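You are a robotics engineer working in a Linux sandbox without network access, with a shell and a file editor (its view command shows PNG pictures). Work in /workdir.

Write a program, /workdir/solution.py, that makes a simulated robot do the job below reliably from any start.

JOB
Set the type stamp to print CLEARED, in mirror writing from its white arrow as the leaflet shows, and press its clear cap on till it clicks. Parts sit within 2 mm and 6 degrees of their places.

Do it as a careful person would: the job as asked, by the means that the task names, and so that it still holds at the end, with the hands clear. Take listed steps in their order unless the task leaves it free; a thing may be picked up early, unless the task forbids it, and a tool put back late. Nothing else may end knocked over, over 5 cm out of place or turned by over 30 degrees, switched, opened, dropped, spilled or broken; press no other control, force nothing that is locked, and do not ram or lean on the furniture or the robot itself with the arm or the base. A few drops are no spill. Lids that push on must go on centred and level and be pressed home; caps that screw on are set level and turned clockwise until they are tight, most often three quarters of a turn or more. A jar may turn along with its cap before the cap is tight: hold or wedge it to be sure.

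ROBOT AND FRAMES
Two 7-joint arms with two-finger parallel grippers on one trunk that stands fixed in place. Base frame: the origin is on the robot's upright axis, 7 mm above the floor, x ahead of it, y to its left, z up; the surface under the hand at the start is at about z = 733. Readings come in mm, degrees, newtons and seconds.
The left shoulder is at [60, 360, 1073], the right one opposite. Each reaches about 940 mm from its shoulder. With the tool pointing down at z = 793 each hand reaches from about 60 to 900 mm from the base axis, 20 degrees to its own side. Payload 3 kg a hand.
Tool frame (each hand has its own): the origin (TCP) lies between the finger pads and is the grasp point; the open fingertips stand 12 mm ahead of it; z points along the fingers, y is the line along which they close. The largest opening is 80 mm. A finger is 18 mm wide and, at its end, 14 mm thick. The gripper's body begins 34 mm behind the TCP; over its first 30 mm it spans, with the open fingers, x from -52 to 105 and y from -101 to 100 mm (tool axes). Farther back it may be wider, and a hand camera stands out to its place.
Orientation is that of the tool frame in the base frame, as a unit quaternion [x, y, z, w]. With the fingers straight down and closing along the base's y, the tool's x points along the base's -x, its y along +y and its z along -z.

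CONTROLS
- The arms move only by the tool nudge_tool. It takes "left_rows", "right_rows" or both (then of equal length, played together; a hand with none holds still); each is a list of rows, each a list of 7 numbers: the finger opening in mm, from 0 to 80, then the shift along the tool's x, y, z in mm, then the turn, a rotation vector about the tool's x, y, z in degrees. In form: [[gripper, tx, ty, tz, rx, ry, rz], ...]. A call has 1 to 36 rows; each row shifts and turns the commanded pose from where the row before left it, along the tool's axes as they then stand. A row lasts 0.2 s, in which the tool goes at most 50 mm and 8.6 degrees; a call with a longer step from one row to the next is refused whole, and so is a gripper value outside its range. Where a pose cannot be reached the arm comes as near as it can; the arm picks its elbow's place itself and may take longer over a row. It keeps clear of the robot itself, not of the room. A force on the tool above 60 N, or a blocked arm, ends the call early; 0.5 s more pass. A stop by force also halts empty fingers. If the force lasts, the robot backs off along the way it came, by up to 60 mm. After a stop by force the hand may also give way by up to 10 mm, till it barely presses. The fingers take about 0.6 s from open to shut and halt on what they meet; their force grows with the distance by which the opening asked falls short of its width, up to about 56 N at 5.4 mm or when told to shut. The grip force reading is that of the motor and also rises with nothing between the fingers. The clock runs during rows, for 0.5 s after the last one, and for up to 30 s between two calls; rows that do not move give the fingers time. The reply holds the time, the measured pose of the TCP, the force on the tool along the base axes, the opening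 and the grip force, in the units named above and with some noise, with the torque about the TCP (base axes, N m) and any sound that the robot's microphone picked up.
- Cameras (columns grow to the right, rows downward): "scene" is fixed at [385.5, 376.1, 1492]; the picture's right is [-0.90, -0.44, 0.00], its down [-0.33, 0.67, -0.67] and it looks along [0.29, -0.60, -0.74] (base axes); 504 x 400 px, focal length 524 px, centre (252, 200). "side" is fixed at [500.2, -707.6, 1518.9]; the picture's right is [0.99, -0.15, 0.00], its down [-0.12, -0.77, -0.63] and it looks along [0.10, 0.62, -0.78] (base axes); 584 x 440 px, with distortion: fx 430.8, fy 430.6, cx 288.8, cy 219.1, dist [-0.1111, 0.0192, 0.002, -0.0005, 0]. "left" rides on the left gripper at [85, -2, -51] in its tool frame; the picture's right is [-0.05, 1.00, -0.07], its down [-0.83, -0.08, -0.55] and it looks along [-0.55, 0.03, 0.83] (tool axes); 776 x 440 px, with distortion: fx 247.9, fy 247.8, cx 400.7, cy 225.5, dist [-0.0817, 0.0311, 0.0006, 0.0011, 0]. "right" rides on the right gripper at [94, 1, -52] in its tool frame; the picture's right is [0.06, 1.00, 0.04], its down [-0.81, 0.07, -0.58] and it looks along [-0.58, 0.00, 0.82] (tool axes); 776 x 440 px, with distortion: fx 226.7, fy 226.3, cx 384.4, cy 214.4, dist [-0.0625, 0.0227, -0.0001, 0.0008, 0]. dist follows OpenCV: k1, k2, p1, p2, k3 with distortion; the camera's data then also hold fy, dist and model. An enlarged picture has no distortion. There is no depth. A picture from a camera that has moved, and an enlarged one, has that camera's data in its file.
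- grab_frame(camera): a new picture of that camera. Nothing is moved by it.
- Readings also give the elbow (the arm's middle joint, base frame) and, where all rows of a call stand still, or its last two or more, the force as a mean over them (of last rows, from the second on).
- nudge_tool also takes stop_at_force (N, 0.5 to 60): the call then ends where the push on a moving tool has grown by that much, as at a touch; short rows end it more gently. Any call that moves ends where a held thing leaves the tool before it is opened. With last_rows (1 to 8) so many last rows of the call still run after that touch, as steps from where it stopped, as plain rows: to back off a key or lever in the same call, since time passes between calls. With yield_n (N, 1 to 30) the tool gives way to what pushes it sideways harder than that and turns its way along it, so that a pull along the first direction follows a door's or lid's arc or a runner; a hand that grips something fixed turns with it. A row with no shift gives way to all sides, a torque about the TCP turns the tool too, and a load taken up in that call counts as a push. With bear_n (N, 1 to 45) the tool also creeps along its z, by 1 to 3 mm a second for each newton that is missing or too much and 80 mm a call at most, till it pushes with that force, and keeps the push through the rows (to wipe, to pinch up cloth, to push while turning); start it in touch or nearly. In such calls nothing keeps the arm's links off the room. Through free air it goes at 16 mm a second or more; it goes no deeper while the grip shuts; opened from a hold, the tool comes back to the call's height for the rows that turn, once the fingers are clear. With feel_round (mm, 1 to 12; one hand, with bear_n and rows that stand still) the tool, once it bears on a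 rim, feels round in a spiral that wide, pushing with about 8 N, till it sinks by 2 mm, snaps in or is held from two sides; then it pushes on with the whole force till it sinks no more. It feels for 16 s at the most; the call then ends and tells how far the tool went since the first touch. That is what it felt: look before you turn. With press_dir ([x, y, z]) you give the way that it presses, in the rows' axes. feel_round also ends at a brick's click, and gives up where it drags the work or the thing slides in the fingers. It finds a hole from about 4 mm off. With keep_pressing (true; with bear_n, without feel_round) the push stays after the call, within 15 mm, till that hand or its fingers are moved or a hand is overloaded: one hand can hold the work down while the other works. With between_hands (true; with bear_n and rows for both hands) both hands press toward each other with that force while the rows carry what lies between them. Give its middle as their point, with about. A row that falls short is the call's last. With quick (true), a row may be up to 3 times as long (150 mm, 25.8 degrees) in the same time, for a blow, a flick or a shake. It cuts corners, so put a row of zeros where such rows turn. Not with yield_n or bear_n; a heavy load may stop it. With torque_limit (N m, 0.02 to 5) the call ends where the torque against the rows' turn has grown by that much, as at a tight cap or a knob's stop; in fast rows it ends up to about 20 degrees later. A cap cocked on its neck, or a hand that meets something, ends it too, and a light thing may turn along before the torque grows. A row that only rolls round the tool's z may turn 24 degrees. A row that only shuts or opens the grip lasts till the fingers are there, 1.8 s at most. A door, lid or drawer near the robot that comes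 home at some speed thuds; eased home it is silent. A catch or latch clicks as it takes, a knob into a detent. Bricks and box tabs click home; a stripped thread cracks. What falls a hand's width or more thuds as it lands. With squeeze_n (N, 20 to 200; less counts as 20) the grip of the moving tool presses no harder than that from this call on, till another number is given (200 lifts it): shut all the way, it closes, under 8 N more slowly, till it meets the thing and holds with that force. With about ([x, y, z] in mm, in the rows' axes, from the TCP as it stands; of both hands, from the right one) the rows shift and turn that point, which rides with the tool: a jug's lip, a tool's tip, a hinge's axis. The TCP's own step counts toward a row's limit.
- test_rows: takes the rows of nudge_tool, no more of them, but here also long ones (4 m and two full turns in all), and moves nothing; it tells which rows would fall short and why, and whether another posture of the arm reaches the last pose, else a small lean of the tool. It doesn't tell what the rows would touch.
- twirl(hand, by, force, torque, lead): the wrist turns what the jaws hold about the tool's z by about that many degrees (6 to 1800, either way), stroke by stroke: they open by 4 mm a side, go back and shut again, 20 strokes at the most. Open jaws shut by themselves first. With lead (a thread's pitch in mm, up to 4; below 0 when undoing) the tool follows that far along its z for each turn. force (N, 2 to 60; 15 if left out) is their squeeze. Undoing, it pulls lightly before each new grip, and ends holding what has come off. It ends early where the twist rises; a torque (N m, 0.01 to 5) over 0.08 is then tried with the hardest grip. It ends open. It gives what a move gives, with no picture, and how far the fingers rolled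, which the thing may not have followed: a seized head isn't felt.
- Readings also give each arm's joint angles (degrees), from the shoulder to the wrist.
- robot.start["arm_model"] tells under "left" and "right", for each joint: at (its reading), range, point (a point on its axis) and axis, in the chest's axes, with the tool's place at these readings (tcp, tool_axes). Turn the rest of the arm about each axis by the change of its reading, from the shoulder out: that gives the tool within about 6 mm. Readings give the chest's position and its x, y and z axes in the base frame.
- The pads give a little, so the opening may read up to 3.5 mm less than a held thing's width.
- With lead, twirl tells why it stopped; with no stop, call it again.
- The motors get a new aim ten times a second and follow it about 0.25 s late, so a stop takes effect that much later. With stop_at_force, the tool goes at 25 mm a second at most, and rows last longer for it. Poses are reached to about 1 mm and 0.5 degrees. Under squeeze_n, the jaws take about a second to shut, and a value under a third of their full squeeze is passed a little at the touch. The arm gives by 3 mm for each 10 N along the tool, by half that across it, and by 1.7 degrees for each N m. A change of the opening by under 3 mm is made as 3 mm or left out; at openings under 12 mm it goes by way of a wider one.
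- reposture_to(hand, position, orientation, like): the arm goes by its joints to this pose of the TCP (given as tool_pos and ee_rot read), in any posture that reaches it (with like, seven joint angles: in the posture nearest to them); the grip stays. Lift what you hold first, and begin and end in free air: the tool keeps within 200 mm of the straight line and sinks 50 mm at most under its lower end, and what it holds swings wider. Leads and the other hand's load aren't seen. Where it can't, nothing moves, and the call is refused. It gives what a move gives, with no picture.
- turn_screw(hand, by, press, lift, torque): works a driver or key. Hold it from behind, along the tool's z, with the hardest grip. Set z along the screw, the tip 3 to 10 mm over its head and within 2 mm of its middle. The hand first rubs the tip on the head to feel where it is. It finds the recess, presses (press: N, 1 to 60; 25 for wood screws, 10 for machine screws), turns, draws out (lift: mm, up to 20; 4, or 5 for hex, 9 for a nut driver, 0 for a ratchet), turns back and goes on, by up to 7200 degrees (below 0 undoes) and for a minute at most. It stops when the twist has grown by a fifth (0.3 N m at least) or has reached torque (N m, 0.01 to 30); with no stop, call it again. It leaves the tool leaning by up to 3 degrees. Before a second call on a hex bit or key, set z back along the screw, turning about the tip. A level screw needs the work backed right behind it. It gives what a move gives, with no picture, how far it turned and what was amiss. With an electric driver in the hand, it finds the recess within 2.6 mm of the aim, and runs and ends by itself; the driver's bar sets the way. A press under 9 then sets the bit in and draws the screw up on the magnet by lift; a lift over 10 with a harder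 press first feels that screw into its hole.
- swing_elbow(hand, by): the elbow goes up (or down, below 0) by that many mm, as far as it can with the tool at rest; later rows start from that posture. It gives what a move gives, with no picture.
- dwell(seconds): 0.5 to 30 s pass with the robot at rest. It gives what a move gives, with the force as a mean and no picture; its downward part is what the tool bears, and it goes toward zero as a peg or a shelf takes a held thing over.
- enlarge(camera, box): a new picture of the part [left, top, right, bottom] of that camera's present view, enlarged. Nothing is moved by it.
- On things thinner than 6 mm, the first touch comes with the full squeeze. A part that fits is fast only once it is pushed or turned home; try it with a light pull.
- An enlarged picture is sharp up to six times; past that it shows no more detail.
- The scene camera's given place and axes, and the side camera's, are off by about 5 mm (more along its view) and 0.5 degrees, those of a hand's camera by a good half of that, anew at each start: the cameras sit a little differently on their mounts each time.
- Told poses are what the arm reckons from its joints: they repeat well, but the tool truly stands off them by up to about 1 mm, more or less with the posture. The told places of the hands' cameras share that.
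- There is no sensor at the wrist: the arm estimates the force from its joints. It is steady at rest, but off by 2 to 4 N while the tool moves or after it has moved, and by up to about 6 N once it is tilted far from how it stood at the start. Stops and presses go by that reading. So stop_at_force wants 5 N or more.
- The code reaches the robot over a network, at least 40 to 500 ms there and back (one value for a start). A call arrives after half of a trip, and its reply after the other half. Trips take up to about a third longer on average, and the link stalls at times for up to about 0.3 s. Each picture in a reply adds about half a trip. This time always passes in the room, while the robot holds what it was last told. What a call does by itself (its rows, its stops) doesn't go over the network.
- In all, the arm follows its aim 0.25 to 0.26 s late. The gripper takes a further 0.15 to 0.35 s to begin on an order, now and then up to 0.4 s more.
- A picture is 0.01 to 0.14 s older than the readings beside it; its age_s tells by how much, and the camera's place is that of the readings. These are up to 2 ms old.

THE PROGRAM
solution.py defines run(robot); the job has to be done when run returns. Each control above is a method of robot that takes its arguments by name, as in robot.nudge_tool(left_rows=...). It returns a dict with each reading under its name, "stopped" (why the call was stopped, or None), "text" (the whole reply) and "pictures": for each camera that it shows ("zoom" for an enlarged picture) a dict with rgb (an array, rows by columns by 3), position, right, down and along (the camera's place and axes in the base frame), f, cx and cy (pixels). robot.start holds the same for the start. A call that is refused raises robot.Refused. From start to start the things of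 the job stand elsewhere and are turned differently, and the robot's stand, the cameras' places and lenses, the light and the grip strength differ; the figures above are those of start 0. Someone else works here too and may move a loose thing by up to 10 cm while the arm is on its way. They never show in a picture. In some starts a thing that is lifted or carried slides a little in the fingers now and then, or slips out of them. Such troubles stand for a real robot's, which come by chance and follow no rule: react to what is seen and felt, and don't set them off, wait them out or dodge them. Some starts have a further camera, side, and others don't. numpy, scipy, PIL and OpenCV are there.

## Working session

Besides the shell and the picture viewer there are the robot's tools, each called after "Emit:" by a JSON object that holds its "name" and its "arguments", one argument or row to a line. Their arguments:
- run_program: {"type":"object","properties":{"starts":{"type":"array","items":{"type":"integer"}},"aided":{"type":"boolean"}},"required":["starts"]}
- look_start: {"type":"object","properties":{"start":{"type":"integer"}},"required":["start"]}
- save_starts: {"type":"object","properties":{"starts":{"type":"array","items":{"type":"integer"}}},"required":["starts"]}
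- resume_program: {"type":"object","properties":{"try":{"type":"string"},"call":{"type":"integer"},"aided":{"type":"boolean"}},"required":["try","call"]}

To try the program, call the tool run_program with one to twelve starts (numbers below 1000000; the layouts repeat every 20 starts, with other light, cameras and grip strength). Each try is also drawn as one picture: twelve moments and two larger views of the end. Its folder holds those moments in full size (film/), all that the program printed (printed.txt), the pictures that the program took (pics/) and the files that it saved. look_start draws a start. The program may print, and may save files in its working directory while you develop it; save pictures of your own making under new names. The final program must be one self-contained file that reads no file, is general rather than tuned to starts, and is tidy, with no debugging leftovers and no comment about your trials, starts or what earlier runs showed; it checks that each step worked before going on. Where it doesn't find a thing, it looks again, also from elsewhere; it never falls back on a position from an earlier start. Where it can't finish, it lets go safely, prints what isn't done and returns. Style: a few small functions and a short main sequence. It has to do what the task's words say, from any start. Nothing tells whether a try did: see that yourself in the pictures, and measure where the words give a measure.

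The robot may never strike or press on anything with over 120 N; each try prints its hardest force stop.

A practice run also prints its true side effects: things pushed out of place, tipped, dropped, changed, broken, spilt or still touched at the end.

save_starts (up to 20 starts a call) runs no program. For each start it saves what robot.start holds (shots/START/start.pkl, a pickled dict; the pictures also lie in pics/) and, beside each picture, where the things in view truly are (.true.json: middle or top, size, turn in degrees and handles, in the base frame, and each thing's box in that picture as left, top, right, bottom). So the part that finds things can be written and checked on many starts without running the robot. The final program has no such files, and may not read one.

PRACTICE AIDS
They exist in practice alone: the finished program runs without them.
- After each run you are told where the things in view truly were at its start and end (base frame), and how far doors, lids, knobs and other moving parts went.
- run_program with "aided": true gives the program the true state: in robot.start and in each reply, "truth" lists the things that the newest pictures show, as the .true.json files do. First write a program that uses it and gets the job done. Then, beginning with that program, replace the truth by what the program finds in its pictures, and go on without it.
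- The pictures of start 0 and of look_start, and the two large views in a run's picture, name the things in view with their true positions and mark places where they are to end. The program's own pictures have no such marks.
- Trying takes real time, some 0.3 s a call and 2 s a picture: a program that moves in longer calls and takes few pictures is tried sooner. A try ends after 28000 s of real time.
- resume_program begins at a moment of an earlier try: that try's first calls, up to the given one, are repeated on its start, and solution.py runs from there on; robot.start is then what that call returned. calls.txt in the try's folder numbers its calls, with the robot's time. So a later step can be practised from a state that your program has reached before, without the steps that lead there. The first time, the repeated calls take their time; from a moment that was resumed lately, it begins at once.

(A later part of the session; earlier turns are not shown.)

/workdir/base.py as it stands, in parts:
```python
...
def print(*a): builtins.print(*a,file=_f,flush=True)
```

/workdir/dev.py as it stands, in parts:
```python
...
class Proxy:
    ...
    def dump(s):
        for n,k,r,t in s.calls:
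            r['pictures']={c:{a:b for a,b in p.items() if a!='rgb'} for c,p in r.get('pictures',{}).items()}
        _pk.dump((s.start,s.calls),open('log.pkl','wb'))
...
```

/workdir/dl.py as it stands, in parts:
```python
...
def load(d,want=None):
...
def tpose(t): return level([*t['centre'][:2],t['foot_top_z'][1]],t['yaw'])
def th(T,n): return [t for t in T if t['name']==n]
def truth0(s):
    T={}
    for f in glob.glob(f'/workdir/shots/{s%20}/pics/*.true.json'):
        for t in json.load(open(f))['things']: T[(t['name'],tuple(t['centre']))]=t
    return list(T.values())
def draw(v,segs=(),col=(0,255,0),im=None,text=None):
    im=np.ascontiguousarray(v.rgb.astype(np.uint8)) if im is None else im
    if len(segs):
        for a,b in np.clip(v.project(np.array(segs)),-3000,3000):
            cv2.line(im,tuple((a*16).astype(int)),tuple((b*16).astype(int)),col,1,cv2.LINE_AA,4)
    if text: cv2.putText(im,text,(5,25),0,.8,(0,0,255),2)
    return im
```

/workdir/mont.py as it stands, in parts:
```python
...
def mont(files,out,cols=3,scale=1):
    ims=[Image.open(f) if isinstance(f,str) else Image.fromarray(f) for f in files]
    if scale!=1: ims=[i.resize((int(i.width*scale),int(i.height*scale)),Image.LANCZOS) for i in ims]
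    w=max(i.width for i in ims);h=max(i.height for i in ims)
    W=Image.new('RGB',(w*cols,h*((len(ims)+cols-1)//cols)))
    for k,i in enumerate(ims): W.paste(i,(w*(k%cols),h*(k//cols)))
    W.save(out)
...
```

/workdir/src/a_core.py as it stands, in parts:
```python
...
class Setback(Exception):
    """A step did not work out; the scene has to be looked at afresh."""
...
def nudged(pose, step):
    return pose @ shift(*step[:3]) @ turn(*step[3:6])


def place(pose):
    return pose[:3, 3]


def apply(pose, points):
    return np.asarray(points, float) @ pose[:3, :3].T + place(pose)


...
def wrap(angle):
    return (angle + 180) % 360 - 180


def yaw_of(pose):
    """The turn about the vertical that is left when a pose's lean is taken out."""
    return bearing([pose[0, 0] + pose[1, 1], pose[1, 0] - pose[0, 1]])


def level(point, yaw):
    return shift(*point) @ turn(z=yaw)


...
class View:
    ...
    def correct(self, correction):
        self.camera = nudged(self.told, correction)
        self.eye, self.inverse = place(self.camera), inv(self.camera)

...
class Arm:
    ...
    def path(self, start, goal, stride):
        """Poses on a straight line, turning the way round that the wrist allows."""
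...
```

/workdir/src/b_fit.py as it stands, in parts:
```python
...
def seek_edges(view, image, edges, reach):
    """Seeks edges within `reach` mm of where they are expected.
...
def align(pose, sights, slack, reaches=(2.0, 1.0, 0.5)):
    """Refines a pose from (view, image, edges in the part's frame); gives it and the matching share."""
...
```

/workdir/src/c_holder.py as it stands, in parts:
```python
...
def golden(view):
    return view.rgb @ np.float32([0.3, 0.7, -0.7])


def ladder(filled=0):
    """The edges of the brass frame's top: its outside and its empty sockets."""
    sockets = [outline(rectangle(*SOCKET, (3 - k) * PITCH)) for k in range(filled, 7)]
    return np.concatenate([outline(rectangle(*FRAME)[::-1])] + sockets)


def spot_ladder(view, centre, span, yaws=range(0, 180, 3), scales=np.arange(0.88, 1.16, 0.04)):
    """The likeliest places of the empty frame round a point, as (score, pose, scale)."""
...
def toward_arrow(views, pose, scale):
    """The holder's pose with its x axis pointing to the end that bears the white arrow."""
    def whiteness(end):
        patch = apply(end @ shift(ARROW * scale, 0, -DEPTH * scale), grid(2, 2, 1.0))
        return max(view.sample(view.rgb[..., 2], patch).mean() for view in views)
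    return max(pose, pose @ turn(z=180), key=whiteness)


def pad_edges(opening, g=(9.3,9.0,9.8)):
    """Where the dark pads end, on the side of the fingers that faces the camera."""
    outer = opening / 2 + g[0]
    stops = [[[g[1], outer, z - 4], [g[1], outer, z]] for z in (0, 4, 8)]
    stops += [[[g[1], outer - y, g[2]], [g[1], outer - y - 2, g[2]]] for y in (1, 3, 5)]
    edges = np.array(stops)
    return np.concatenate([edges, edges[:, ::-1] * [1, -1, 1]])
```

```bash
cd /workdir && cat e6.py t1.py a6.py mont.py calls.py tab.py
```

```text
def run(robot):
    L,R=Arm(robot,'left'),Arm(robot,'right')
    def th(n): return [t for t in robot.truth if t['name']==n]
    def P(t): return level([*t['centre'][:2],t['foot_top_z'][1]],t['yaw'])
    def look(A,pts,tag): robot.tag=tag;v=A.look(pts);robot.tag='';return v
    def clamp(A,p,r=750):
        d=place(p)[:2]-A.shoulder;n=norm(d)
        return shift(*(-d/n*max(0,n-r)))@p
    def okw(A,p): return -195<A.wrist(p)[0]<105 and norm(place(p)[:2]-A.shoulder)<778
    T0=robot.start['truth'];h=th('stamp holder')[0];H=P(h);z0=h['foot_top_z'][0];s=h['size'][0]/152
    tray=th('type tray')[0];cap=th('stamp cap')[0]
    def brief(n): return [(t['centre'],t['yaw'],t['tilt']) for t in th(n)]
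    for A,B in((R,L),(L,R)):
        B.park()
        A.go(level([600,170*A.side,1050],180)@DOWN)
        look(A,around(shift(680,170*A.side,750),440,600),'over')
        for yaw,dz,ah,tilt in ((180,110,60,0),(130,80,20,0),(230,80,20,0),(180,100,90,20),(180,70,0,-15)):
            A.go(clamp(A,level(place(H)+[0,0,dz],yaw)@shift(-ah)@DOWN@turn(y=tilt),750-5*max(tilt,0)))
            look(A,around(H,170,60),'holder')
        A.go(level([450,200*A.side,z0+50],180)@DOWN);look(A,around(A.tool,30,125),'finger')
        if A is R:
            C=P(cap)
            for yaw,dz,ah in ((180,130,60),(140,90,20),(220,90,20)):
                A.go(shift(z=30)@A.aim,clamp(A,level(place(C)+[0,0,dz],yaw)@shift(-ah)@DOWN))
                look(A,around(level(place(C),0),200,240,30),'cap')
            cap=(th('stamp cap')+[cap])[0];C=P(cap)
            G=min([C@turn(z=f)@DOWN for f in(0,180) if okw(A,C@turn(z=f)@DOWN)],key=lambda g:g[0,0],default=None)
            if G is None: continue
            A.jaws=50;A.go(shift(z=60)@G);look(A,around(C,160,60,30),'capA');log('cap',cap['centre'],cap['yaw'],brief('stamp cap'))
            if th('stamp cap') and norm(place(P(th('stamp cap')[0]))-place(C))<3:
                A.go(shift(z=-3)@G,stop_at_force=8);A.set_jaws(0,squeeze_n=40);look(A,around(C,160,60,30),'capgrip');log(' grip',A.opening,brief('stamp cap'))
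                A.go(shift(z=45)@G,stride=15);look(A,around(shift(z=48)@C,160,60,30),'caplift');log(' lift',A.opening,place(A.tool),brief('stamp cap'))
                if A.opening>20 and not A.reading['stopped']:
                    A.go(shift(z=-6)@G,stop_at_force=6)
                A.set_jaws(50);A.go(shift(z=60)@G);look(A,around(C,160,60,30),'capA');log(' after',brief('stamp cap'))
            A.jaws=80
    A=L
    A.go(shift(z=80)@A.aim,clamp(A,level([*tray['centre'][:2],z0+150],180)@shift(-20)@DOWN));look(A,around(level([*tray['centre'][:2],z0+28],0),220,220),'tray')
    k=0
    for l in 'clard':
        n=f'letter {l} block';b=(th(n)+[t for t in T0 if t['name']==n])[0];B=P(b)
        oth=[np.array(t['centre']) for t in T0 if t['name'].startswith('letter') and t['name']!=n]
        def clear(g): return min(norm(apply(g,[0,y,0])[:2]-o[:2]) for o in oth for y in(-19,19))
        G=min([g for g in(B@turn(z=f)@DOWN for f in(0,90,180,270)) if okw(A,g) and clear(g)>22],key=lambda g:g[0,0]-.8*abs(g[:3,0]@B[:3,0]),default=None)
        if G is None: continue
        A.jaws=24*s;A.go(shift(z=70)@G);look(A,around(B,70,70,24),'A'+l);a=brief(n)
        A.go(shift(z=18)@G);look(A,around(B,40,40,24),'B'+l);log(l,b['centre'],b['yaw'],a,brief(n))
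        if not th(n) or norm(place(P(th(n)[0]))-place(B))>3: A.go(shift(z=70)@G);continue
        A.go(shift(z=1)@G,stop_at_force=8);A.set_jaws(0,squeeze_n=40);look(A,around(A.tool@DOWN,30,30,24),'G'+l);log(' grip',A.opening,place(A.tool),brief(n))
        D=level([tray['centre'][0]-150,tray['centre'][1]-110+55*k,z0+24*s+1],180)@DOWN;k+=1
        st=A.go(shift(z=40)@G,shift(z=44)@D,shift(z=8)@D,stride=20)
        look(A,around(A.tool@DOWN,30,30,24),'H'+l);log(' carried',A.opening,place(A.tool),brief(n))
        if not st: A.go(shift(z=-4)@D,stop_at_force=6)
        A.set_jaws(26);A.go(shift(z=70)@A.aim)
        if st:
            look(A,around(shift(*place(A.tool)[:2],z0+20),160,160),'drop'+l);log(' dropped',brief(n))
exec(open('/workdir/dl.py').read())
import time
OUT={}
for s in range(12):
    V=load(f'008_start{s}',lambda t,i:t in('over','holder','finger'))
    h=th(truth0(s),'stamp holder')[0];H=tpose(h)
    for arm in ('right','left'):
        W=[v for v in V if v.arm==arm];t=time.time()
        hits=spot_ladder(W[0],[660,-30,768],500)
        sc,P,k=hits[0];other=next((x[0] for x in hits if norm(place(x[1])-place(P))>60),0)
        t=time.time()-t
        HV=W[1:6];poses=[];sh=[]
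        for v in HV:
            _,p,k1=spot_ladder(v,place(P),50,yaw_of(P)+np.arange(-3,4,1.5),k*np.arange(.86,1.15,.02))[0]
            p[:3,3]=v.eye+(place(p)-v.eye)*k/k1
            p,share=align(p,[(v,golden(v),ladder()*k)],[5,5,5,.5,.5,3]);poses.append(p);sh.append(share)
        so=[seek_edges(v,golden(v),apply(p,ladder()*k),.5)[0] for v,p in zip(HV,poses)]
        E0=ladder()
        def f(x):
            for v in HV: v.correct(x[:6])
            e=apply(level(x[6:9],x[9]),E0*x[10])
            return np.concatenate([m(e) for m in so])
        r=least_squares(f,np.r_[np.zeros(6),place(P),yaw_of(P),k]);r=least_squares(f,r.x,loss='soft_l1',f_scale=.2);x=r.x
        P=toward_arrow(HV,level(x[6:9],x[9]),x[10])
        F=W[6];F.correct(x[:6])
        q,share=fit(lambda n:[(F,F.rgb[...,1],apply(F.tool@shift(*n[:3])@turn(x=n[3]),pad_edges(80)))],[5,5,5,1],(2,1,.5))
        print(s,arm,'%.2f %.2f %.1fs'%(sc,other,t),'sh%.2f'%min(sh),'cal',x[:6],'err',place(P)-place(H),'%.1f'%wrap(yaw_of(P)-h['yaw']),'len %.1f %d'%(x[10]*152,h['size'][0]),'res %.2f'%np.median(abs(r.fun)),'fing',q,'%.2f'%share)
        OUT[s,arm]=x
pickle.dump(OUT,open('cal.pkl','wb'))
import json,glob,numpy as np,cv2
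from base import Rz
def things(s):
    T={}
    for f in glob.glob(f'shots/{s}/pics/*.true.json'):
        for t in json.load(open(f))['things']: T[(t['name'],tuple(t['centre']))]=t
    return list(T.values())
def rectpts(x0,x1,y0,y1):
    X,Y=np.meshgrid(np.linspace(x0,x1,19),np.linspace(y0,y1,15));return np.stack([X.ravel(),Y.ravel(),0*X.ravel()],1)
def sd(P,b,h):
    q=abs((P-b['centre'])@Rz(b['yaw']))[:,:2]-h
    return (np.linalg.norm(np.maximum(q,0),axis=1)+np.minimum(q.max(1),0)).min()
HAND=np.array([[32,102],[32,-102],[-32,102],[-32,-102],[-52,30],[-52,-30],[110,20],[110,-20],[70,20],[70,-20],[32,60],[32,-60]])
def ok(side,p,yaw,leaf,hz):
    d=np.array(p[:2])-[60,360*side];az=np.degrees(np.arctan2(d[1],d[0]))
    if np.linalg.norm(d)>780: return 'r'
    rel=(side*(yaw-180-az)+225)%360-225
    if not -200<rel<110: return 'w'
    if leaf:
        P=(np.c_[HAND,HAND[:,0]*0]@Rz(yaw).T+p-leaf['centre'])@Rz(leaf['yaw'])
        if ((abs(P[:,0])<220)&(P[:,1]>-96+.5*(hz+34)-10)).any(): return 'l'
    return '.'
if __name__=='__main__':
  for s in range(20):
    T=things(s);h=[t for t in T if t['name']=='stamp holder'][0];sc=h['size'][0]/152
    leaf=([t for t in T if 'leaflet' in t['name']]+[None])[0]
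    B=[t for t in T if t['name'].startswith('letter')];out=[]
    for i,l in enumerate('cleared'):
        b=[t for t in B if t['name'][7]==l][0];B.remove(b)
        cl=[]
        for rot,w in ((0,18),(90,14)):
            o=w*sc/2+2.5
            P=np.r_[rectpts(-9,9,o,o+14),rectpts(-9,9,-o-14,-o)]@Rz(b['yaw']+rot).T+b['centre']
            cl.append(min(sd(P,t,np.array([7,9])*sc) for t in B))
        S=np.array(h['centre'])+Rz(h['yaw'])@[(3-i)*17*sc,0,0]
        o=[ok(sd_,b['centre'],b['yaw']+f,leaf,28)+ok(sd_,S,h['yaw']+f,leaf,44) for sd_ in (1,-1) for f in (180,0)]
        tag='A' if '..' in o[::2] else 'B' if '..' in o else 'RELAY('+'|'.join(o)+')'
        out.append(f"{l}:{tag}"+(f"[{cl[0]:.0f},{cl[1]:.0f}]" if cl[0]<2 else ''))
    c=[t for t in T if t['name']=='stamp cap'][0]
    print(s,' '.join(out),'cap',[ok(-1,t['centre'],t['yaw']+f,leaf,25) for t in (c,h) for f in (0,180)])
import sys
from PIL import Image
def mont(files,out,cols=3,scale=1):
    ims=[Image.open(f) if isinstance(f,str) else Image.fromarray(f) for f in files]
    if scale!=1: ims=[i.resize((int(i.width*scale),int(i.height*scale)),Image.LANCZOS) for i in ims]
    w=max(i.width for i in ims);h=max(i.height for i in ims)
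    W=Image.new('RGB',(w*cols,h*((len(ims)+cols-1)//cols)))
    for k,i in enumerate(ims): W.paste(i,(w*(k%cols),h*(k//cols)))
    W.save(out)
if __name__=='__main__':
    mont(sys.argv[3:],'pics/m.png',int(sys.argv[1]),float(sys.argv[2]))
import pickle,sys,numpy as np
start,calls=pickle.load(open(f'/workdir/runs/{sys.argv[1]}/log.pkl','rb'))
for i in range(int(sys.argv[2]),min(int(sys.argv[3]),len(calls))+1):
    n,k,r,t=calls[i-1]
    if n!='nudge_tool': print(i,n,t[8:]);continue
    h='left' if 'left_rows' in k else 'right';rows=np.array(k[h+'_rows'])
    print(i,t[8:],h[0],len(rows),round(rows[0,0],1),rows[:,1:].sum(0).round(1).tolist(),{a:b for a,b in k.items() if 'rows' not in a},r['t'],r[h+'_tool_pos'],'F',r[h+'_ft_force'],'op',r[h+'_opening'],(r['stopped'] or '')[11:75],[ (x['centre'],x['yaw'],x['tilt']) for x in r.get('truth',[]) if len(sys.argv)>4 and sys.argv[4] in x['name']])
import json,pickle,glob
import sys
for s in map(int,sys.argv[1:]):
    T={}
    st=pickle.load(open(f'shots/{s}/start.pkl','rb'))
    print('==',s,list(st['pictures']),st['left_tool_pos'],st['right_tool_pos'],st['left_ee_rot'],st['right_ee_rot'])
    for f in glob.glob(f'shots/{s}/pics/*.true.json'):
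        for t in json.load(open(f))['things']:
            T[(t['name'],tuple(t['centre']))]=t
    L=[]
    for k,t in sorted(T.items()):
        if 'letter ' in t['name']: L.append(f"{t['name'][7]}{[int(x) for x in t['centre'][:2]]}{int(t['yaw'])}/{t['tilt']}"); sz=t['size'],t['foot_top_z']
        else: print('  ',t['name'],t['centre'],t['size'],t['yaw'],t['tilt'],t['foot_top_z'])
    print('  ',sz,' '.join(L))
```

```bash
cd /workdir && python3 mont.py 2 1 start0/pics/000_scene.png start0/pics/000_side.png start0/pics/000_left.png start0/pics/000_right.png && nproc && free -g && python3 -c "
exec(open('dl.py').read())
V=load('008_start0')
print([(i,v.tag,v.arm[0]) for i,v in enumerate(V)])
print(V[0].truth)
"
```

```text
2
               total        used        free      shared  buff/cache   available
Mem:               3           0           3           0           0           3
Swap:              0           0           0
[(0, 'over', 'r'), (1, 'holder', 'r'), (2, 'holder', 'r'), (3, 'holder', 'r'), (4, 'holder', 'r'), (5, 'holder', 'r'), (6, 'finger', 'r'), (7, 'cap', 'r'), (8, 'cap', 'r'), (9, 'cap', 'r'), (10, 'capA', 'r'), (11, 'capgrip', 'r'), (12, 'caplift', 'r'), (13, 'capA', 'r'), (14, 'over', 'l'), (15, 'holder', 'l'), (16, 'holder', 'l'), (17, 'holder', 'l'), (18, 'holder', 'l'), (19, 'holder', 'l'), (20, 'finger', 'l'), (21, 'tray', 'l'), (22, 'Ac', 'l'), (23, 'Bc', 'l'), (24, 'Gc', 'l'), (25, 'Hc', 'l'), (26, 'Al', 'l'), (27, 'Bl', 'l'), (28, 'Gl', 'l'), (29, 'Hl', 'l'), (30, 'Ar', 'l'), (31, 'Br', 'l'), (32, 'Gr', 'l'), (33, 'Hr', 'l'), (34, 'Ad', 'l'), (35, 'Bd', 'l')]
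[{'name': 'stamp holder', 'centre': [625.0, -169.0, 747.0], 'size': [145.0, 42.0, 28.0], 'yaw': -52.0, 'tilt': 0, 'foot_top_z': [733.0, 761.0]}, {'name': 'letter c block', 'centre': [577.0, 9.0, 749.0], 'size': [13.0, 17.0, 23.0], 'yaw': 25.0, 'tilt': 0, 'foot_top_z': [737.0, 760.0]}, {'name': 'letter l block', 'centre': [628.0, 7.0, 749.0], 'size': [13.0, 17.0, 23.0], 'yaw': -6.0, 'tilt': 0, 'foot_top_z': [737.0, 760.0]}, {'name': 'letter e block', 'centre': [631.0, 64.0, 749.0], 'size': [13.0, 17.0, 23.0], 'yaw': -95.0, 'tilt': 0, 'foot_top_z': [737.0, 760.0]}, {'name': 'letter a block', 'centre': [658.0, 0.0, 749.0], 'size': [13.0, 17.0, 23.0], 'yaw': -22.0, 'tilt': 0, 'foot_top_z': [737.0, 760.0]}, {'name': 'letter r block', 'centre': [597.0, 35.0, 749.0], 'size': [13.0, 17.0, 23.0], 'yaw': 57.0, 'tilt': 0, 'foot_top_z': [737.0, 760.0]}, {'name': 'letter e block', 'centre': [702.0, 97.0, 749.0], 'size': [13.0, 17.0, 23.0], 'yaw': 8.0, 'tilt': 0, 'foot_top_z': [737.0, 760.0]}, {'name': 'letter d block', 'centre': [599.0, 87.0, 749.0], 'size': [13.0, 17.0, 23.0], 'yaw': 178.0, 'tilt': 0, 'foot_top_z': [737.0, 760.0]}, {'name': 'stamp cap', 'centre': [571.0, -408.0, 751.0], 'size': [121.0, 28.0, 27.0], 'yaw': -72.0, 'tilt': 0, 'foot_top_z': [737.0, 764.0]}, {'name': 'type stamp leaflet', 'centre': [828.0, -319.0, 866.0], 'size': [420.0, 193.0, 265.0], 'yaw': -96.0, 'tilt': 0, 'foot_top_z': [733.0, 999.0]}, {'name': 'letter b block', 'centre': [683.0, 30.0, 749.0], 'size': [13.0, 17.0, 23.0], 'yaw': -108.0, 'tilt': 0, 'foot_top_z': [737.0, 760.0]}, {'name': 'type tray', 'centre': [636.0, 43.0, 739.0], 'size': [171.0, 171.0, 12.0], 'yaw': -105.0, 'tilt': 0, 'foot_top_z': [733.0, 745.0]}, {'name': 'cap tray', 'centre': [595.0, -407.0, 738.0], 'size': [181.0, 90.0, 10.0], 'yaw':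 -68.0, 'tilt': 0, 'foot_top_z': [733.0, 744.0]}, {'name': 'letter p block', 'centre': [648.0, 89.0, 749.0], 'size': [13.0, 17.0, 23.0], 'yaw': -102.0, 'tilt': 0, 'foot_top_z': [737.0, 760.0]}]
```

View /workdir/pics/m.png

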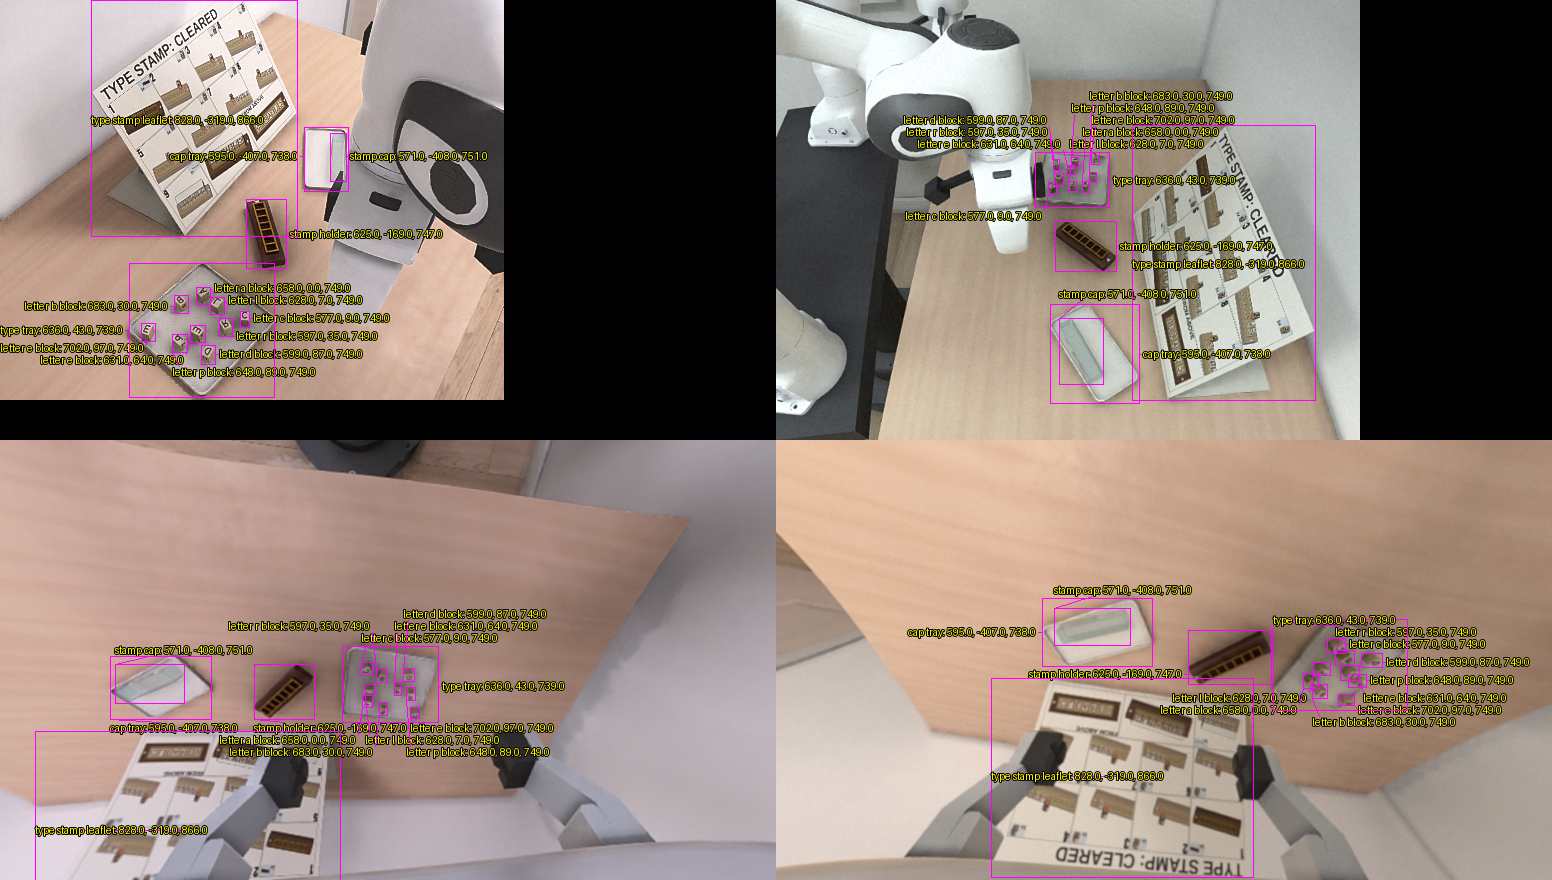

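```bash
cd /workdir && python3 -c "
exec(open('dl.py').read())
V=load('008_start0')
mont([draw(V[i],text=V[i].tag) for i in (0,1,2,6,7,10,11,12,21,22,23,24)],'pics/m.png',3,.7)
"
```

```text
(no output)
```

View /workdir/pics/m.png

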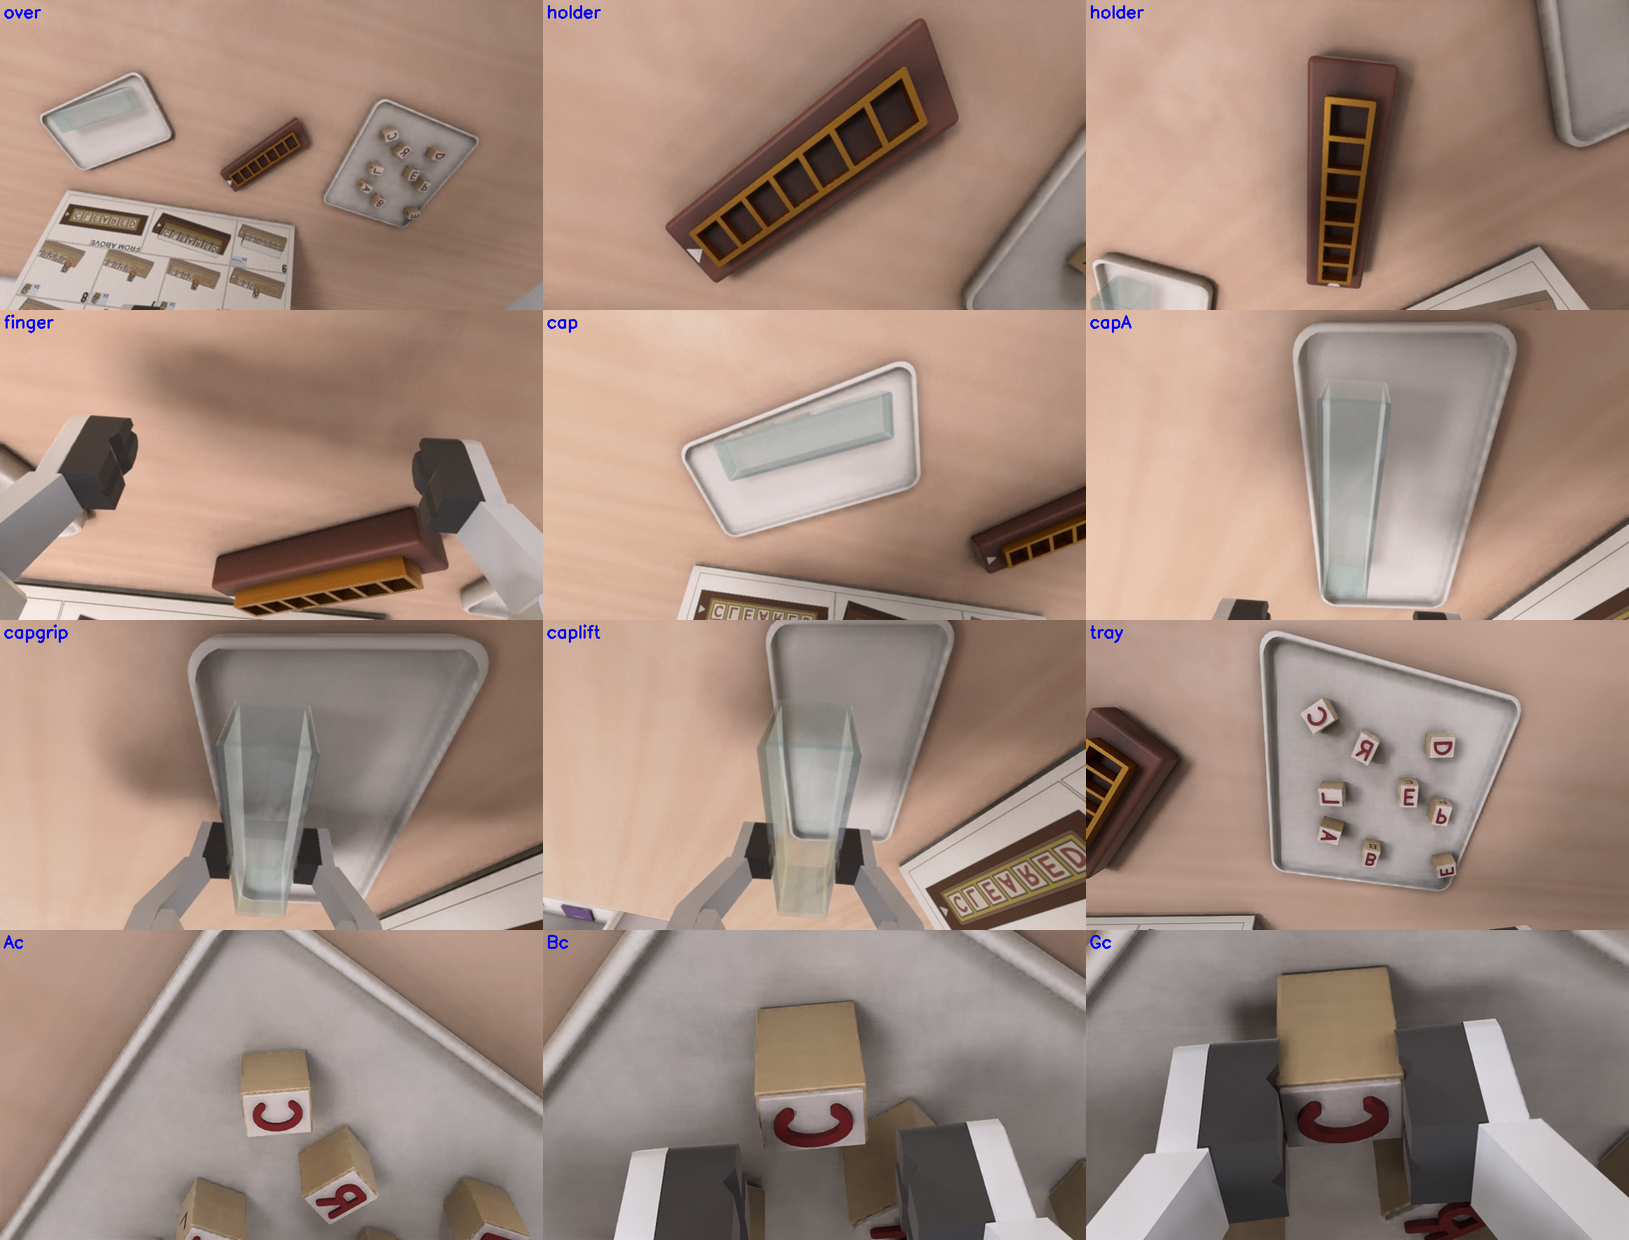

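```bash
cd /workdir && ls runs/007_start1/pics runs/006_start1/pics | head -60; python3 -c "
exec(open('dl.py').read())
ims=[]
for s,t in ((0,'Hr'),(3,'Hl'),(5,'Ga'),(7,'Hd')):
    V=load(f'008_start{s}',lambda tag,n:tag==t)
    if V: ims.append(draw(V[0],text=t))
mont(ims,'pics/m.png',2,1)
"
```

```text
runs/006_start1/pics:
000_left.json
000_left.png
000_right.json
000_right.png
000_scene.json
000_scene.png
000_side.json
000_side.png
023_zoom.json
023_zoom.png
028_zoom.json
028_zoom.png
034_zoom.json
034_zoom.png
041_zoom.json
041_zoom.png
048_zoom.json
048_zoom.png
056_zoom.json
056_zoom.png
063_zoom.json
063_zoom.png
070_zoom.json
070_zoom.png
078_zoom.json
078_zoom.png
085_zoom.json
085_zoom.png
093_zoom.json
093_zoom.png
100_zoom.json
100_zoom.png
107_zoom.json
107_zoom.png
114_zoom.json
114_zoom.png
120_zoom.json
120_zoom.png

runs/007_start1/pics:
000_left.json
000_left.png
000_right.json
000_right.png
000_scene.json
000_scene.png
000_side.json
000_side.png
012_zoom.json
012_zoom.png
017_zoom.json
017_zoom.png
022_zoom.json
022_zoom.png
027_zoom.json
027_zoom.png
032_zoom.json
032_zoom.png
039_zoom.json
```

View /workdir/pics/m.png

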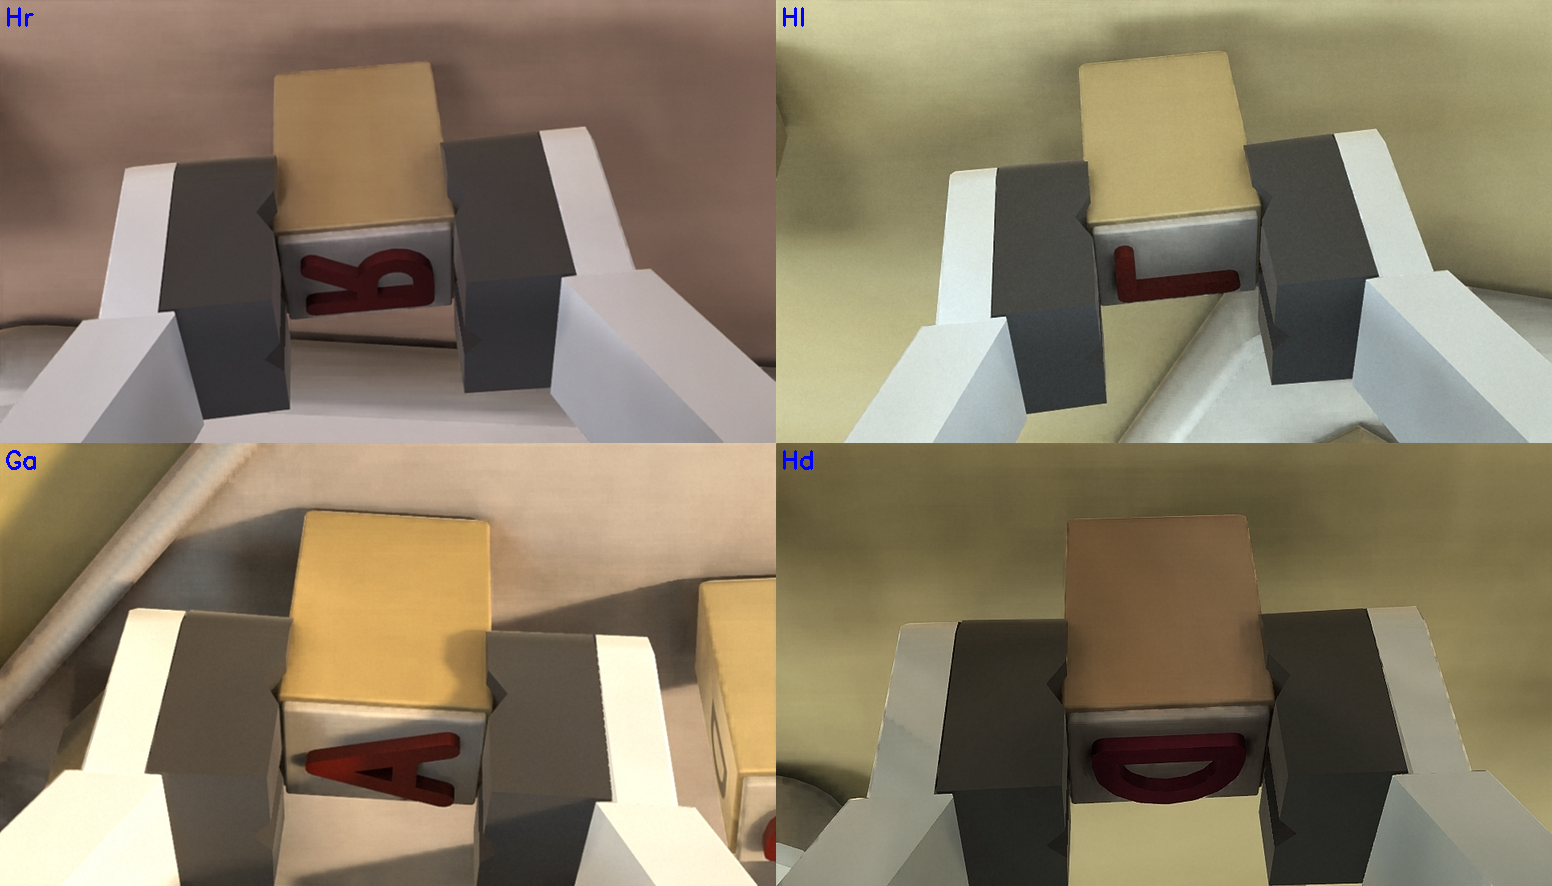

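```bash
cd /workdir && cat >> src/c_holder.py <<'EOF'


def sight_ladder(view, guess, scale):
    """The pose at which the empty frame fits one close picture, and the share of edges that match."""
    tries = []
    for _, pose, size in spot_ladder(view, place(guess), 60, yaw_of(guess) + np.arange(-3, 4, 1.5),
                                     scale * np.arange(0.86, 1.15, 0.02))[:4]:
        pose[:3, 3] = view.eye + (place(pose) - view.eye) * scale / size
        tries.append(align(pose, [(view, golden(view), ladder() * scale)], [5, 5, 5, 0.5, 0.5, 3]))
    return max(tries, key=lambda found: found[1])


def calibrate(fingers, opening, views, guess, scale):
    """Solves for the camera's correction, the holder's pose and the kit's scale together."""
    sighted = [(view, golden(view), *sight_ladder(view, guess, scale)) for view in views]
    sighted = [entry[:3] for entry in sighted if entry[3] > 0.7]
    if len(sighted) < 3:
        raise Setback("the holder was not seen from enough sides")
    frame, pads = ladder(), apply(fingers.tool, pad_edges(opening))

    def expect(numbers):
        for view in (fingers, *views):
            view.correct(numbers[:6])
        edges = apply(nudged(guess, numbers[6:12]), frame * (scale + numbers[12]))
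        return [(view, image, edges) for view, image, _ in sighted] + [(fingers, fingers.rgb[..., 1], pads)]

    def rough(numbers):
        misses = [miss(edges) for miss, (_, _, edges) in zip(sought, expect(numbers))]
        return np.concatenate(misses + [0.5 * numbers / slack])

    slack = [3, 3, 3, 0.4, 0.4, 0.4, 30, 30, 30, 0.1, 0.1, 5, 0.1]
    sought = [seek_edges(view, image, apply(pose, frame * scale), 0.5)[0] for view, image, pose in sighted]
    start = least_squares(rough, np.zeros(13), loss="soft_l1", f_scale=0.3, x_scale=slack).x
    numbers, share = fit(expect, slack, (1.5, 1.0, 0.5), start)
    if share < 0.7:
        raise Setback("the pictures of the holder do not agree")
    holder, scale = nudged(guess, numbers[6:12]), scale + numbers[12]
    return numbers[:6], toward_arrow(views, level(place(holder), yaw_of(holder)), scale), scale, share
EOF
cat > t1.py <<'EOF'
exec(open('/workdir/dl.py').read())
import time,sys
OUT={}
G=pickle.load(open('over.pkl','rb')) if os.path.exists('over.pkl') else {}
for s in range(12):
    V=load(f'008_start{s}',lambda t,i:t in('over','holder','finger'))
    h=th(truth0(s),'stamp holder')[0];H=tpose(h)
    for arm in ('right','left'):
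        W=[v for v in V if v.arm==arm]
        if (s,arm) not in G: G[s,arm]=spot_ladder(W[0],[660,-30,768],500)[0]
        sc,P,k=G[s,arm];line=f'{s} {arm[0]}'
        for sub in ([1,2,3],[1,2,3,4]):
            t=time.time()
            for v in W: v.correct(np.zeros(6))
            try: c,Q,k1,sh=calibrate(W[6],80,[W[i] for i in sub],P,k)
            except Setback as e: line+=' FAIL '+str(e);continue
            line+=f' | {sh:.2f} {c.round(1)} e{(place(Q)-place(H)).round(1)} {wrap(yaw_of(Q)-h["yaw"]):.1f} {k1*152-h["size"][0]:.1f}'
            OUT[s,arm]=(c,Q,k1)
        print(line,'%.1fs'%(time.time()-t))
pickle.dump(OUT,open('cal.pkl','wb'));pickle.dump(G,open('over.pkl','wb'))
EOF
python3 t1.py
```

```text
0 r | 0.98 [-0.6 -1.6 -1.1 -0.1  0.  -0. ] e[-1.  -0.1  3.9] 0.1 0.1 | 1.00 [-0.8 -3.9  2.5 -0.   0.2 -0. ] e[-1.  -0.1 -0.4] 0.1 0.0 0.6s
0 l | 0.98 [ 2.4 -1.  -0.5  0.3  0.1 -0.1] e[ 0.1  1.6 -5. ] 0.2 0.0 | 0.98 [ 2.4 -1.  -0.5  0.3  0.1 -0.1] e[ 0.1  1.6 -5. ] 0.2 0.0 0.5s
1 r | 0.97 [ 0.6 -1.1 -0.   0.2 -0.   0.5] e[ 0.3 -0.5 -2.2] -0.5 0.1 | 0.98 [-0.8 -0.2 -2.4  0.1  0.5  0.3] e[ 0.3 -0.5 -0.1] -0.1 0.6 0.6s
1 l | 0.96 [ 0.5  5.2  2.1  0.2 -0.1 -0.4] e[ 0.4 -0.6  3.6] -0.0 1.2 | 0.96 [ 0.6  3.6  5.9  0.5  0.  -0.4] e[ 0.4 -0.5 -0.1] 0.0 0.4 0.7s
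2 r | 1.00 [-0.6  0.4  0.3  0.1  0.1  0.4] e[ 0.   0.1 -0.5] -0.2 1.1 | 0.99 [-0.9  0.5  0.5  0.1  0.2  0.3] e[ 0.1  0.1 -0.3] -0.1 0.8 0.5s
2 l | 0.97 [-2.2 -1.  -2.2 -0.1  0.5 -0.4] e[-0.7  0.1 -1.1] 0.5 0.7 | 0.97 [-2.2 -1.  -2.2 -0.1  0.5 -0.4] e[-0.7  0.1 -1.1] 0.5 0.7 0.6s
3 r | 0.97 [-3.  -8.6 -2.8  0.1 -0.1 -0.3] e[ 0.6  0.2 -6.9] 0.5 -0.1 | 0.98 [ -2.5  -2.6 -11.    0.2  -0.2  -0.2] e[0.6 0.3 3.4] 0.4 -0.3 0.6s
3 l | 0.99 [-1.8  1.1 -1.   0.3  0.2 -0.3] e[-0.1  0.  -0.5] 0.1 -0.2 | 0.99 [-1.8  1.1 -1.   0.3  0.2 -0.3] e[-0.1  0.  -0.5] 0.1 -0.2 0.5s
4 r | 0.97 [ 0.7  1.7  1.3  0.2 -0.1 -0.2] e[-0.4  0.4  2.6] -0.3 -0.9 | 0.97 [ 0.7  1.7  1.3  0.2 -0.1 -0.2] e[-0.4  0.4  2.6] -0.3 -0.9 0.5s
4 l | 0.97 [-2.9  1.6  0.6  0.  -0.   1. ] e[0.4 0.3 6.4] -1.2 -1.4 | 0.97 [-2.9  1.6  0.6  0.  -0.   1. ] e[0.4 0.3 6.4] -1.2 -1.4 0.5s
5 r | 0.98 [ 1.6  2.9  0.5  0.4  0.1 -0. ] e[-0.1  0.1  4.6] -0.3 0.4 | 0.99 [ 1.2 -0.2  4.   0.3  0.1  0. ] e[-0.1  0.1 -0.1] -0.3 0.6 0.5s
5 l | 0.99 [ 0.1 -0.8 -1.3 -0.   0.1  0.1] e[-0.1 -0.6 -2. ] -0.0 1.9 | 0.99 [ 0.1 -0.8 -1.3 -0.   0.1  0.1] e[-0.1 -0.6 -2. ] -0.0 1.9 0.5s
6 r | 0.98 [ 0.1 -1.  -0.8  0.  -0.  -0.2] e[-0.5 -0.3  2.7] -0.2 0.9 | 0.99 [ 0.4 -2.8  2.1  0.  -0.2 -0.2] e[-0.5 -0.3 -0.6] -0.3 0.8 0.7s
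6 l | 1.00 [ 1.4 -0.4 -1.9  0.   0.4 -0. ] e[-0.6 -0.4 -0.7] -0.1 0.9 | 1.00 [ 1.4 -0.4 -1.9  0.   0.4 -0. ] e[-0.6 -0.4 -0.7] -0.1 0.9 0.6s
7 r | 0.99 [ 0.5 -1.5 -2.4  0.1 -0.2 -0.1] e[ 0.6  0.5 -0.2] -0.2 0.3 | 0.92 [ 0.5 -1.5 -2.7  0.1 -0.1 -0.2] e[ 0.6  0.5 -0.1] -0.2 0.6 0.6s
7 l | 1.00 [-0.8 -0.8 -0.8 -0.1  0.5 -0.4] e[ 0.4  0.4 -0.2] 0.2 0.5 | 0.99 [ 0.  -0.9 -0.6 -0.1  0.1 -0.1] e[ 0.4  0.4 -0.1] -0.2 0.4 0.5s
8 r | 1.00 [ 0.3 -1.  -1.6  0.3 -0.1 -0.3] e[ 1.4 -0.4  0.6] 0.3 -0.5 | 0.99 [-0.7 -1.5 -2.1  0.1  0.3 -0.3] e[ 1.3 -0.4  0.6] 0.5 -0.0 0.5s
8 l | 0.97 [-2.9  0.9  0.3 -0.1 -0.4  0.3] e[ 0.7 -0.3 -2.5] -0.1 -0.6 | 0.97 [-3.6  2.8 -3.7 -0.4  0.   0.2] e[ 0.7 -0.4  1.9] 0.1 -0.2 0.6s
9 r | 0.99 [-2.5  1.1 -0.5  0.5 -0.1 -0.1] e[-0.4 -0.   0.8] 0.2 -1.4 | 0.98 [-2.9  3.2 -3.5  0.4  0.1 -0.3] e[-0.4 -0.   4.7] 0.5 -1.5 0.6s
9 l | 0.97 [-4.8  0.3  0.7 -0.1  0.4 -0.8] e[0.2 0.1 1.8] 1.3 0.2 | 0.97 [-4.8  0.3  0.7 -0.1  0.4 -0.8] e[0.2 0.1 1.8] 1.3 0.2 0.6s
10 r | 0.97 [ 0.5 -0.9 -2.   0.1  0.5 -0.7] e[-0.   0.8 -0.7] 0.7 0.3 | 0.97 [ 1.7  1.1 -4.   0.2 -0.  -0.4] e[-0.   0.8  2.3] 0.2 -0.3 0.5s
10 l | 0.97 [-0.4  6.5  1.   0.1 -0.2 -0.1] e[0.3 0.4 8.4] -0.3 0.5 | 0.97 [-0.4  6.5  1.   0.1 -0.2 -0.1] e[0.3 0.4 8.4] -0.3 0.5 0.5s
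11 r | 0.98 [-1.5  1.4  1.  -0.4 -0.4 -0. ] e[ 0.5 -0.2  2.1] -0.3 0.0 | 0.99 [-1.5 -0.3  3.2 -0.4 -0.4 -0. ] e[ 0.5 -0.2 -0.8] -0.3 0.1 0.6s
11 l | 0.98 [-1.3 -3.3 -1.5  0.2 -0.4  0.3] e[ 0.5 -0.1 -4.7] -0.5 0.4 | 0.98 [-2.1 -1.  -4.7  0.4 -0.   0.2] e[ 0.5 -0.1 -0.7] -0.3 0.2 0.6s
```

```bash
cd /workdir && python3 -c "
exec(open('dl.py').read())
import collections
print(collections.Counter(t['name'] for s in range(20) for t in truth0(s)))
ims=[]
for s in range(12):
    for v in load(f'008_start{s}',lambda tag,n:tag=='finger'):
        def ex(n):
            v.correct(n);return [(v,v.rgb[...,1],apply(v.tool,pad_edges(80)))]
        q,sh=fit(ex,[3,3,3,.3,.3,.3],(6,3,1.5,.5))
        print(s,v.arm,q,sh,v.opening)
        if v.arm=='left': ims.append(draw(v,apply(v.tool,pad_edges(80))))
mont(ims,'pics/m.png',4,.45)
"
```

```text
Counter({'letter e block': 40, 'stamp holder': 20, 'letter c block': 20, 'letter l block': 20, 'letter a block': 20, 'letter r block': 20, 'letter d block': 20, 'stamp cap': 20, 'cap tray': 20, 'letter p block': 20, 'type tray': 20, 'letter b block': 20, 'type stamp leaflet': 16})
0 right [-0.4  -3.74  2.54  0.07  0.04  0.09] 1.0 79.9
0 left [ 2.78  0.71 -3.65 -0.01 -0.03 -0.27] 1.0 79.9
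1 right [ 0.15 -0.09 -1.74 -0.01  0.11  0.32] 1.0 79.9
1 left [ 1.08  2.71  5.72 -0.   -0.14 -0.44] 1.0 79.9
2 right [-0.71  0.34  0.61 -0.01  0.09  0.28] 1.0 80.1
2 left [-1.15  0.12 -2.52 -0.01 -0.03  0.04] 1.0 80.1
3 right [-1.3  -3.37 -3.91  0.05 -0.02  0.14] 1.0 80.1
3 left [-0.76  0.25 -1.24 -0.02 -0.1  -0.19] 1.0 80.1
4 right [ 0.43 -0.08  3.22  0.04 -0.01 -0.04] 1.0 80.0
4 left [-2.56 -1.55  4.81  0.07  0.01  0.16] 1.0 80.0
5 right [ 1.19 -0.78  4.21  0.05  0.01 -0.17] 1.0 79.9
5 left [ 0.71 -0.56 -0.49  0.01  0.02  0.05] 1.0 79.9
6 right [ 0.18 -2.87  2.18  0.07 -0.01 -0.1 ] 1.0 80.1
6 left [ 2.06 -0.44 -1.84 -0.    0.08  0.07] 1.0 80.1
7 right [ 0.02 -1.73 -2.83  0.02 -0.06 -0.25] 1.0 80.0
7 left [ 0.36 -0.7  -0.89  0.01 -0.03 -0.14] 1.0 80.0
8 right [ 0.34 -1.45 -1.45  0.04 -0.04 -0.17] 1.0 80.0
8 left [-3.22  3.21 -3.25 -0.08 -0.12 -0.11] 1.0 80.0
9 right [-2.77 -0.08 -1.12  0.01 -0.05  0.02] 1.0 80.2
9 left [-3.41 -0.7   2.24  0.03 -0.05  0.12] 1.0 80.2
10 right [ 1.02 -0.75 -2.57 -0.01  0.05  0.03] 1.0 79.9
10 left [-0.05  1.9   7.17  0.   -0.15 -0.48] 1.0 79.9
11 right [-1.72  0.48  3.67  0.02 -0.02  0.04] 1.0 80.0
11 left [-1.78 -1.47 -4.64 -0.01 -0.06 -0.04] 1.0 80.0
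```

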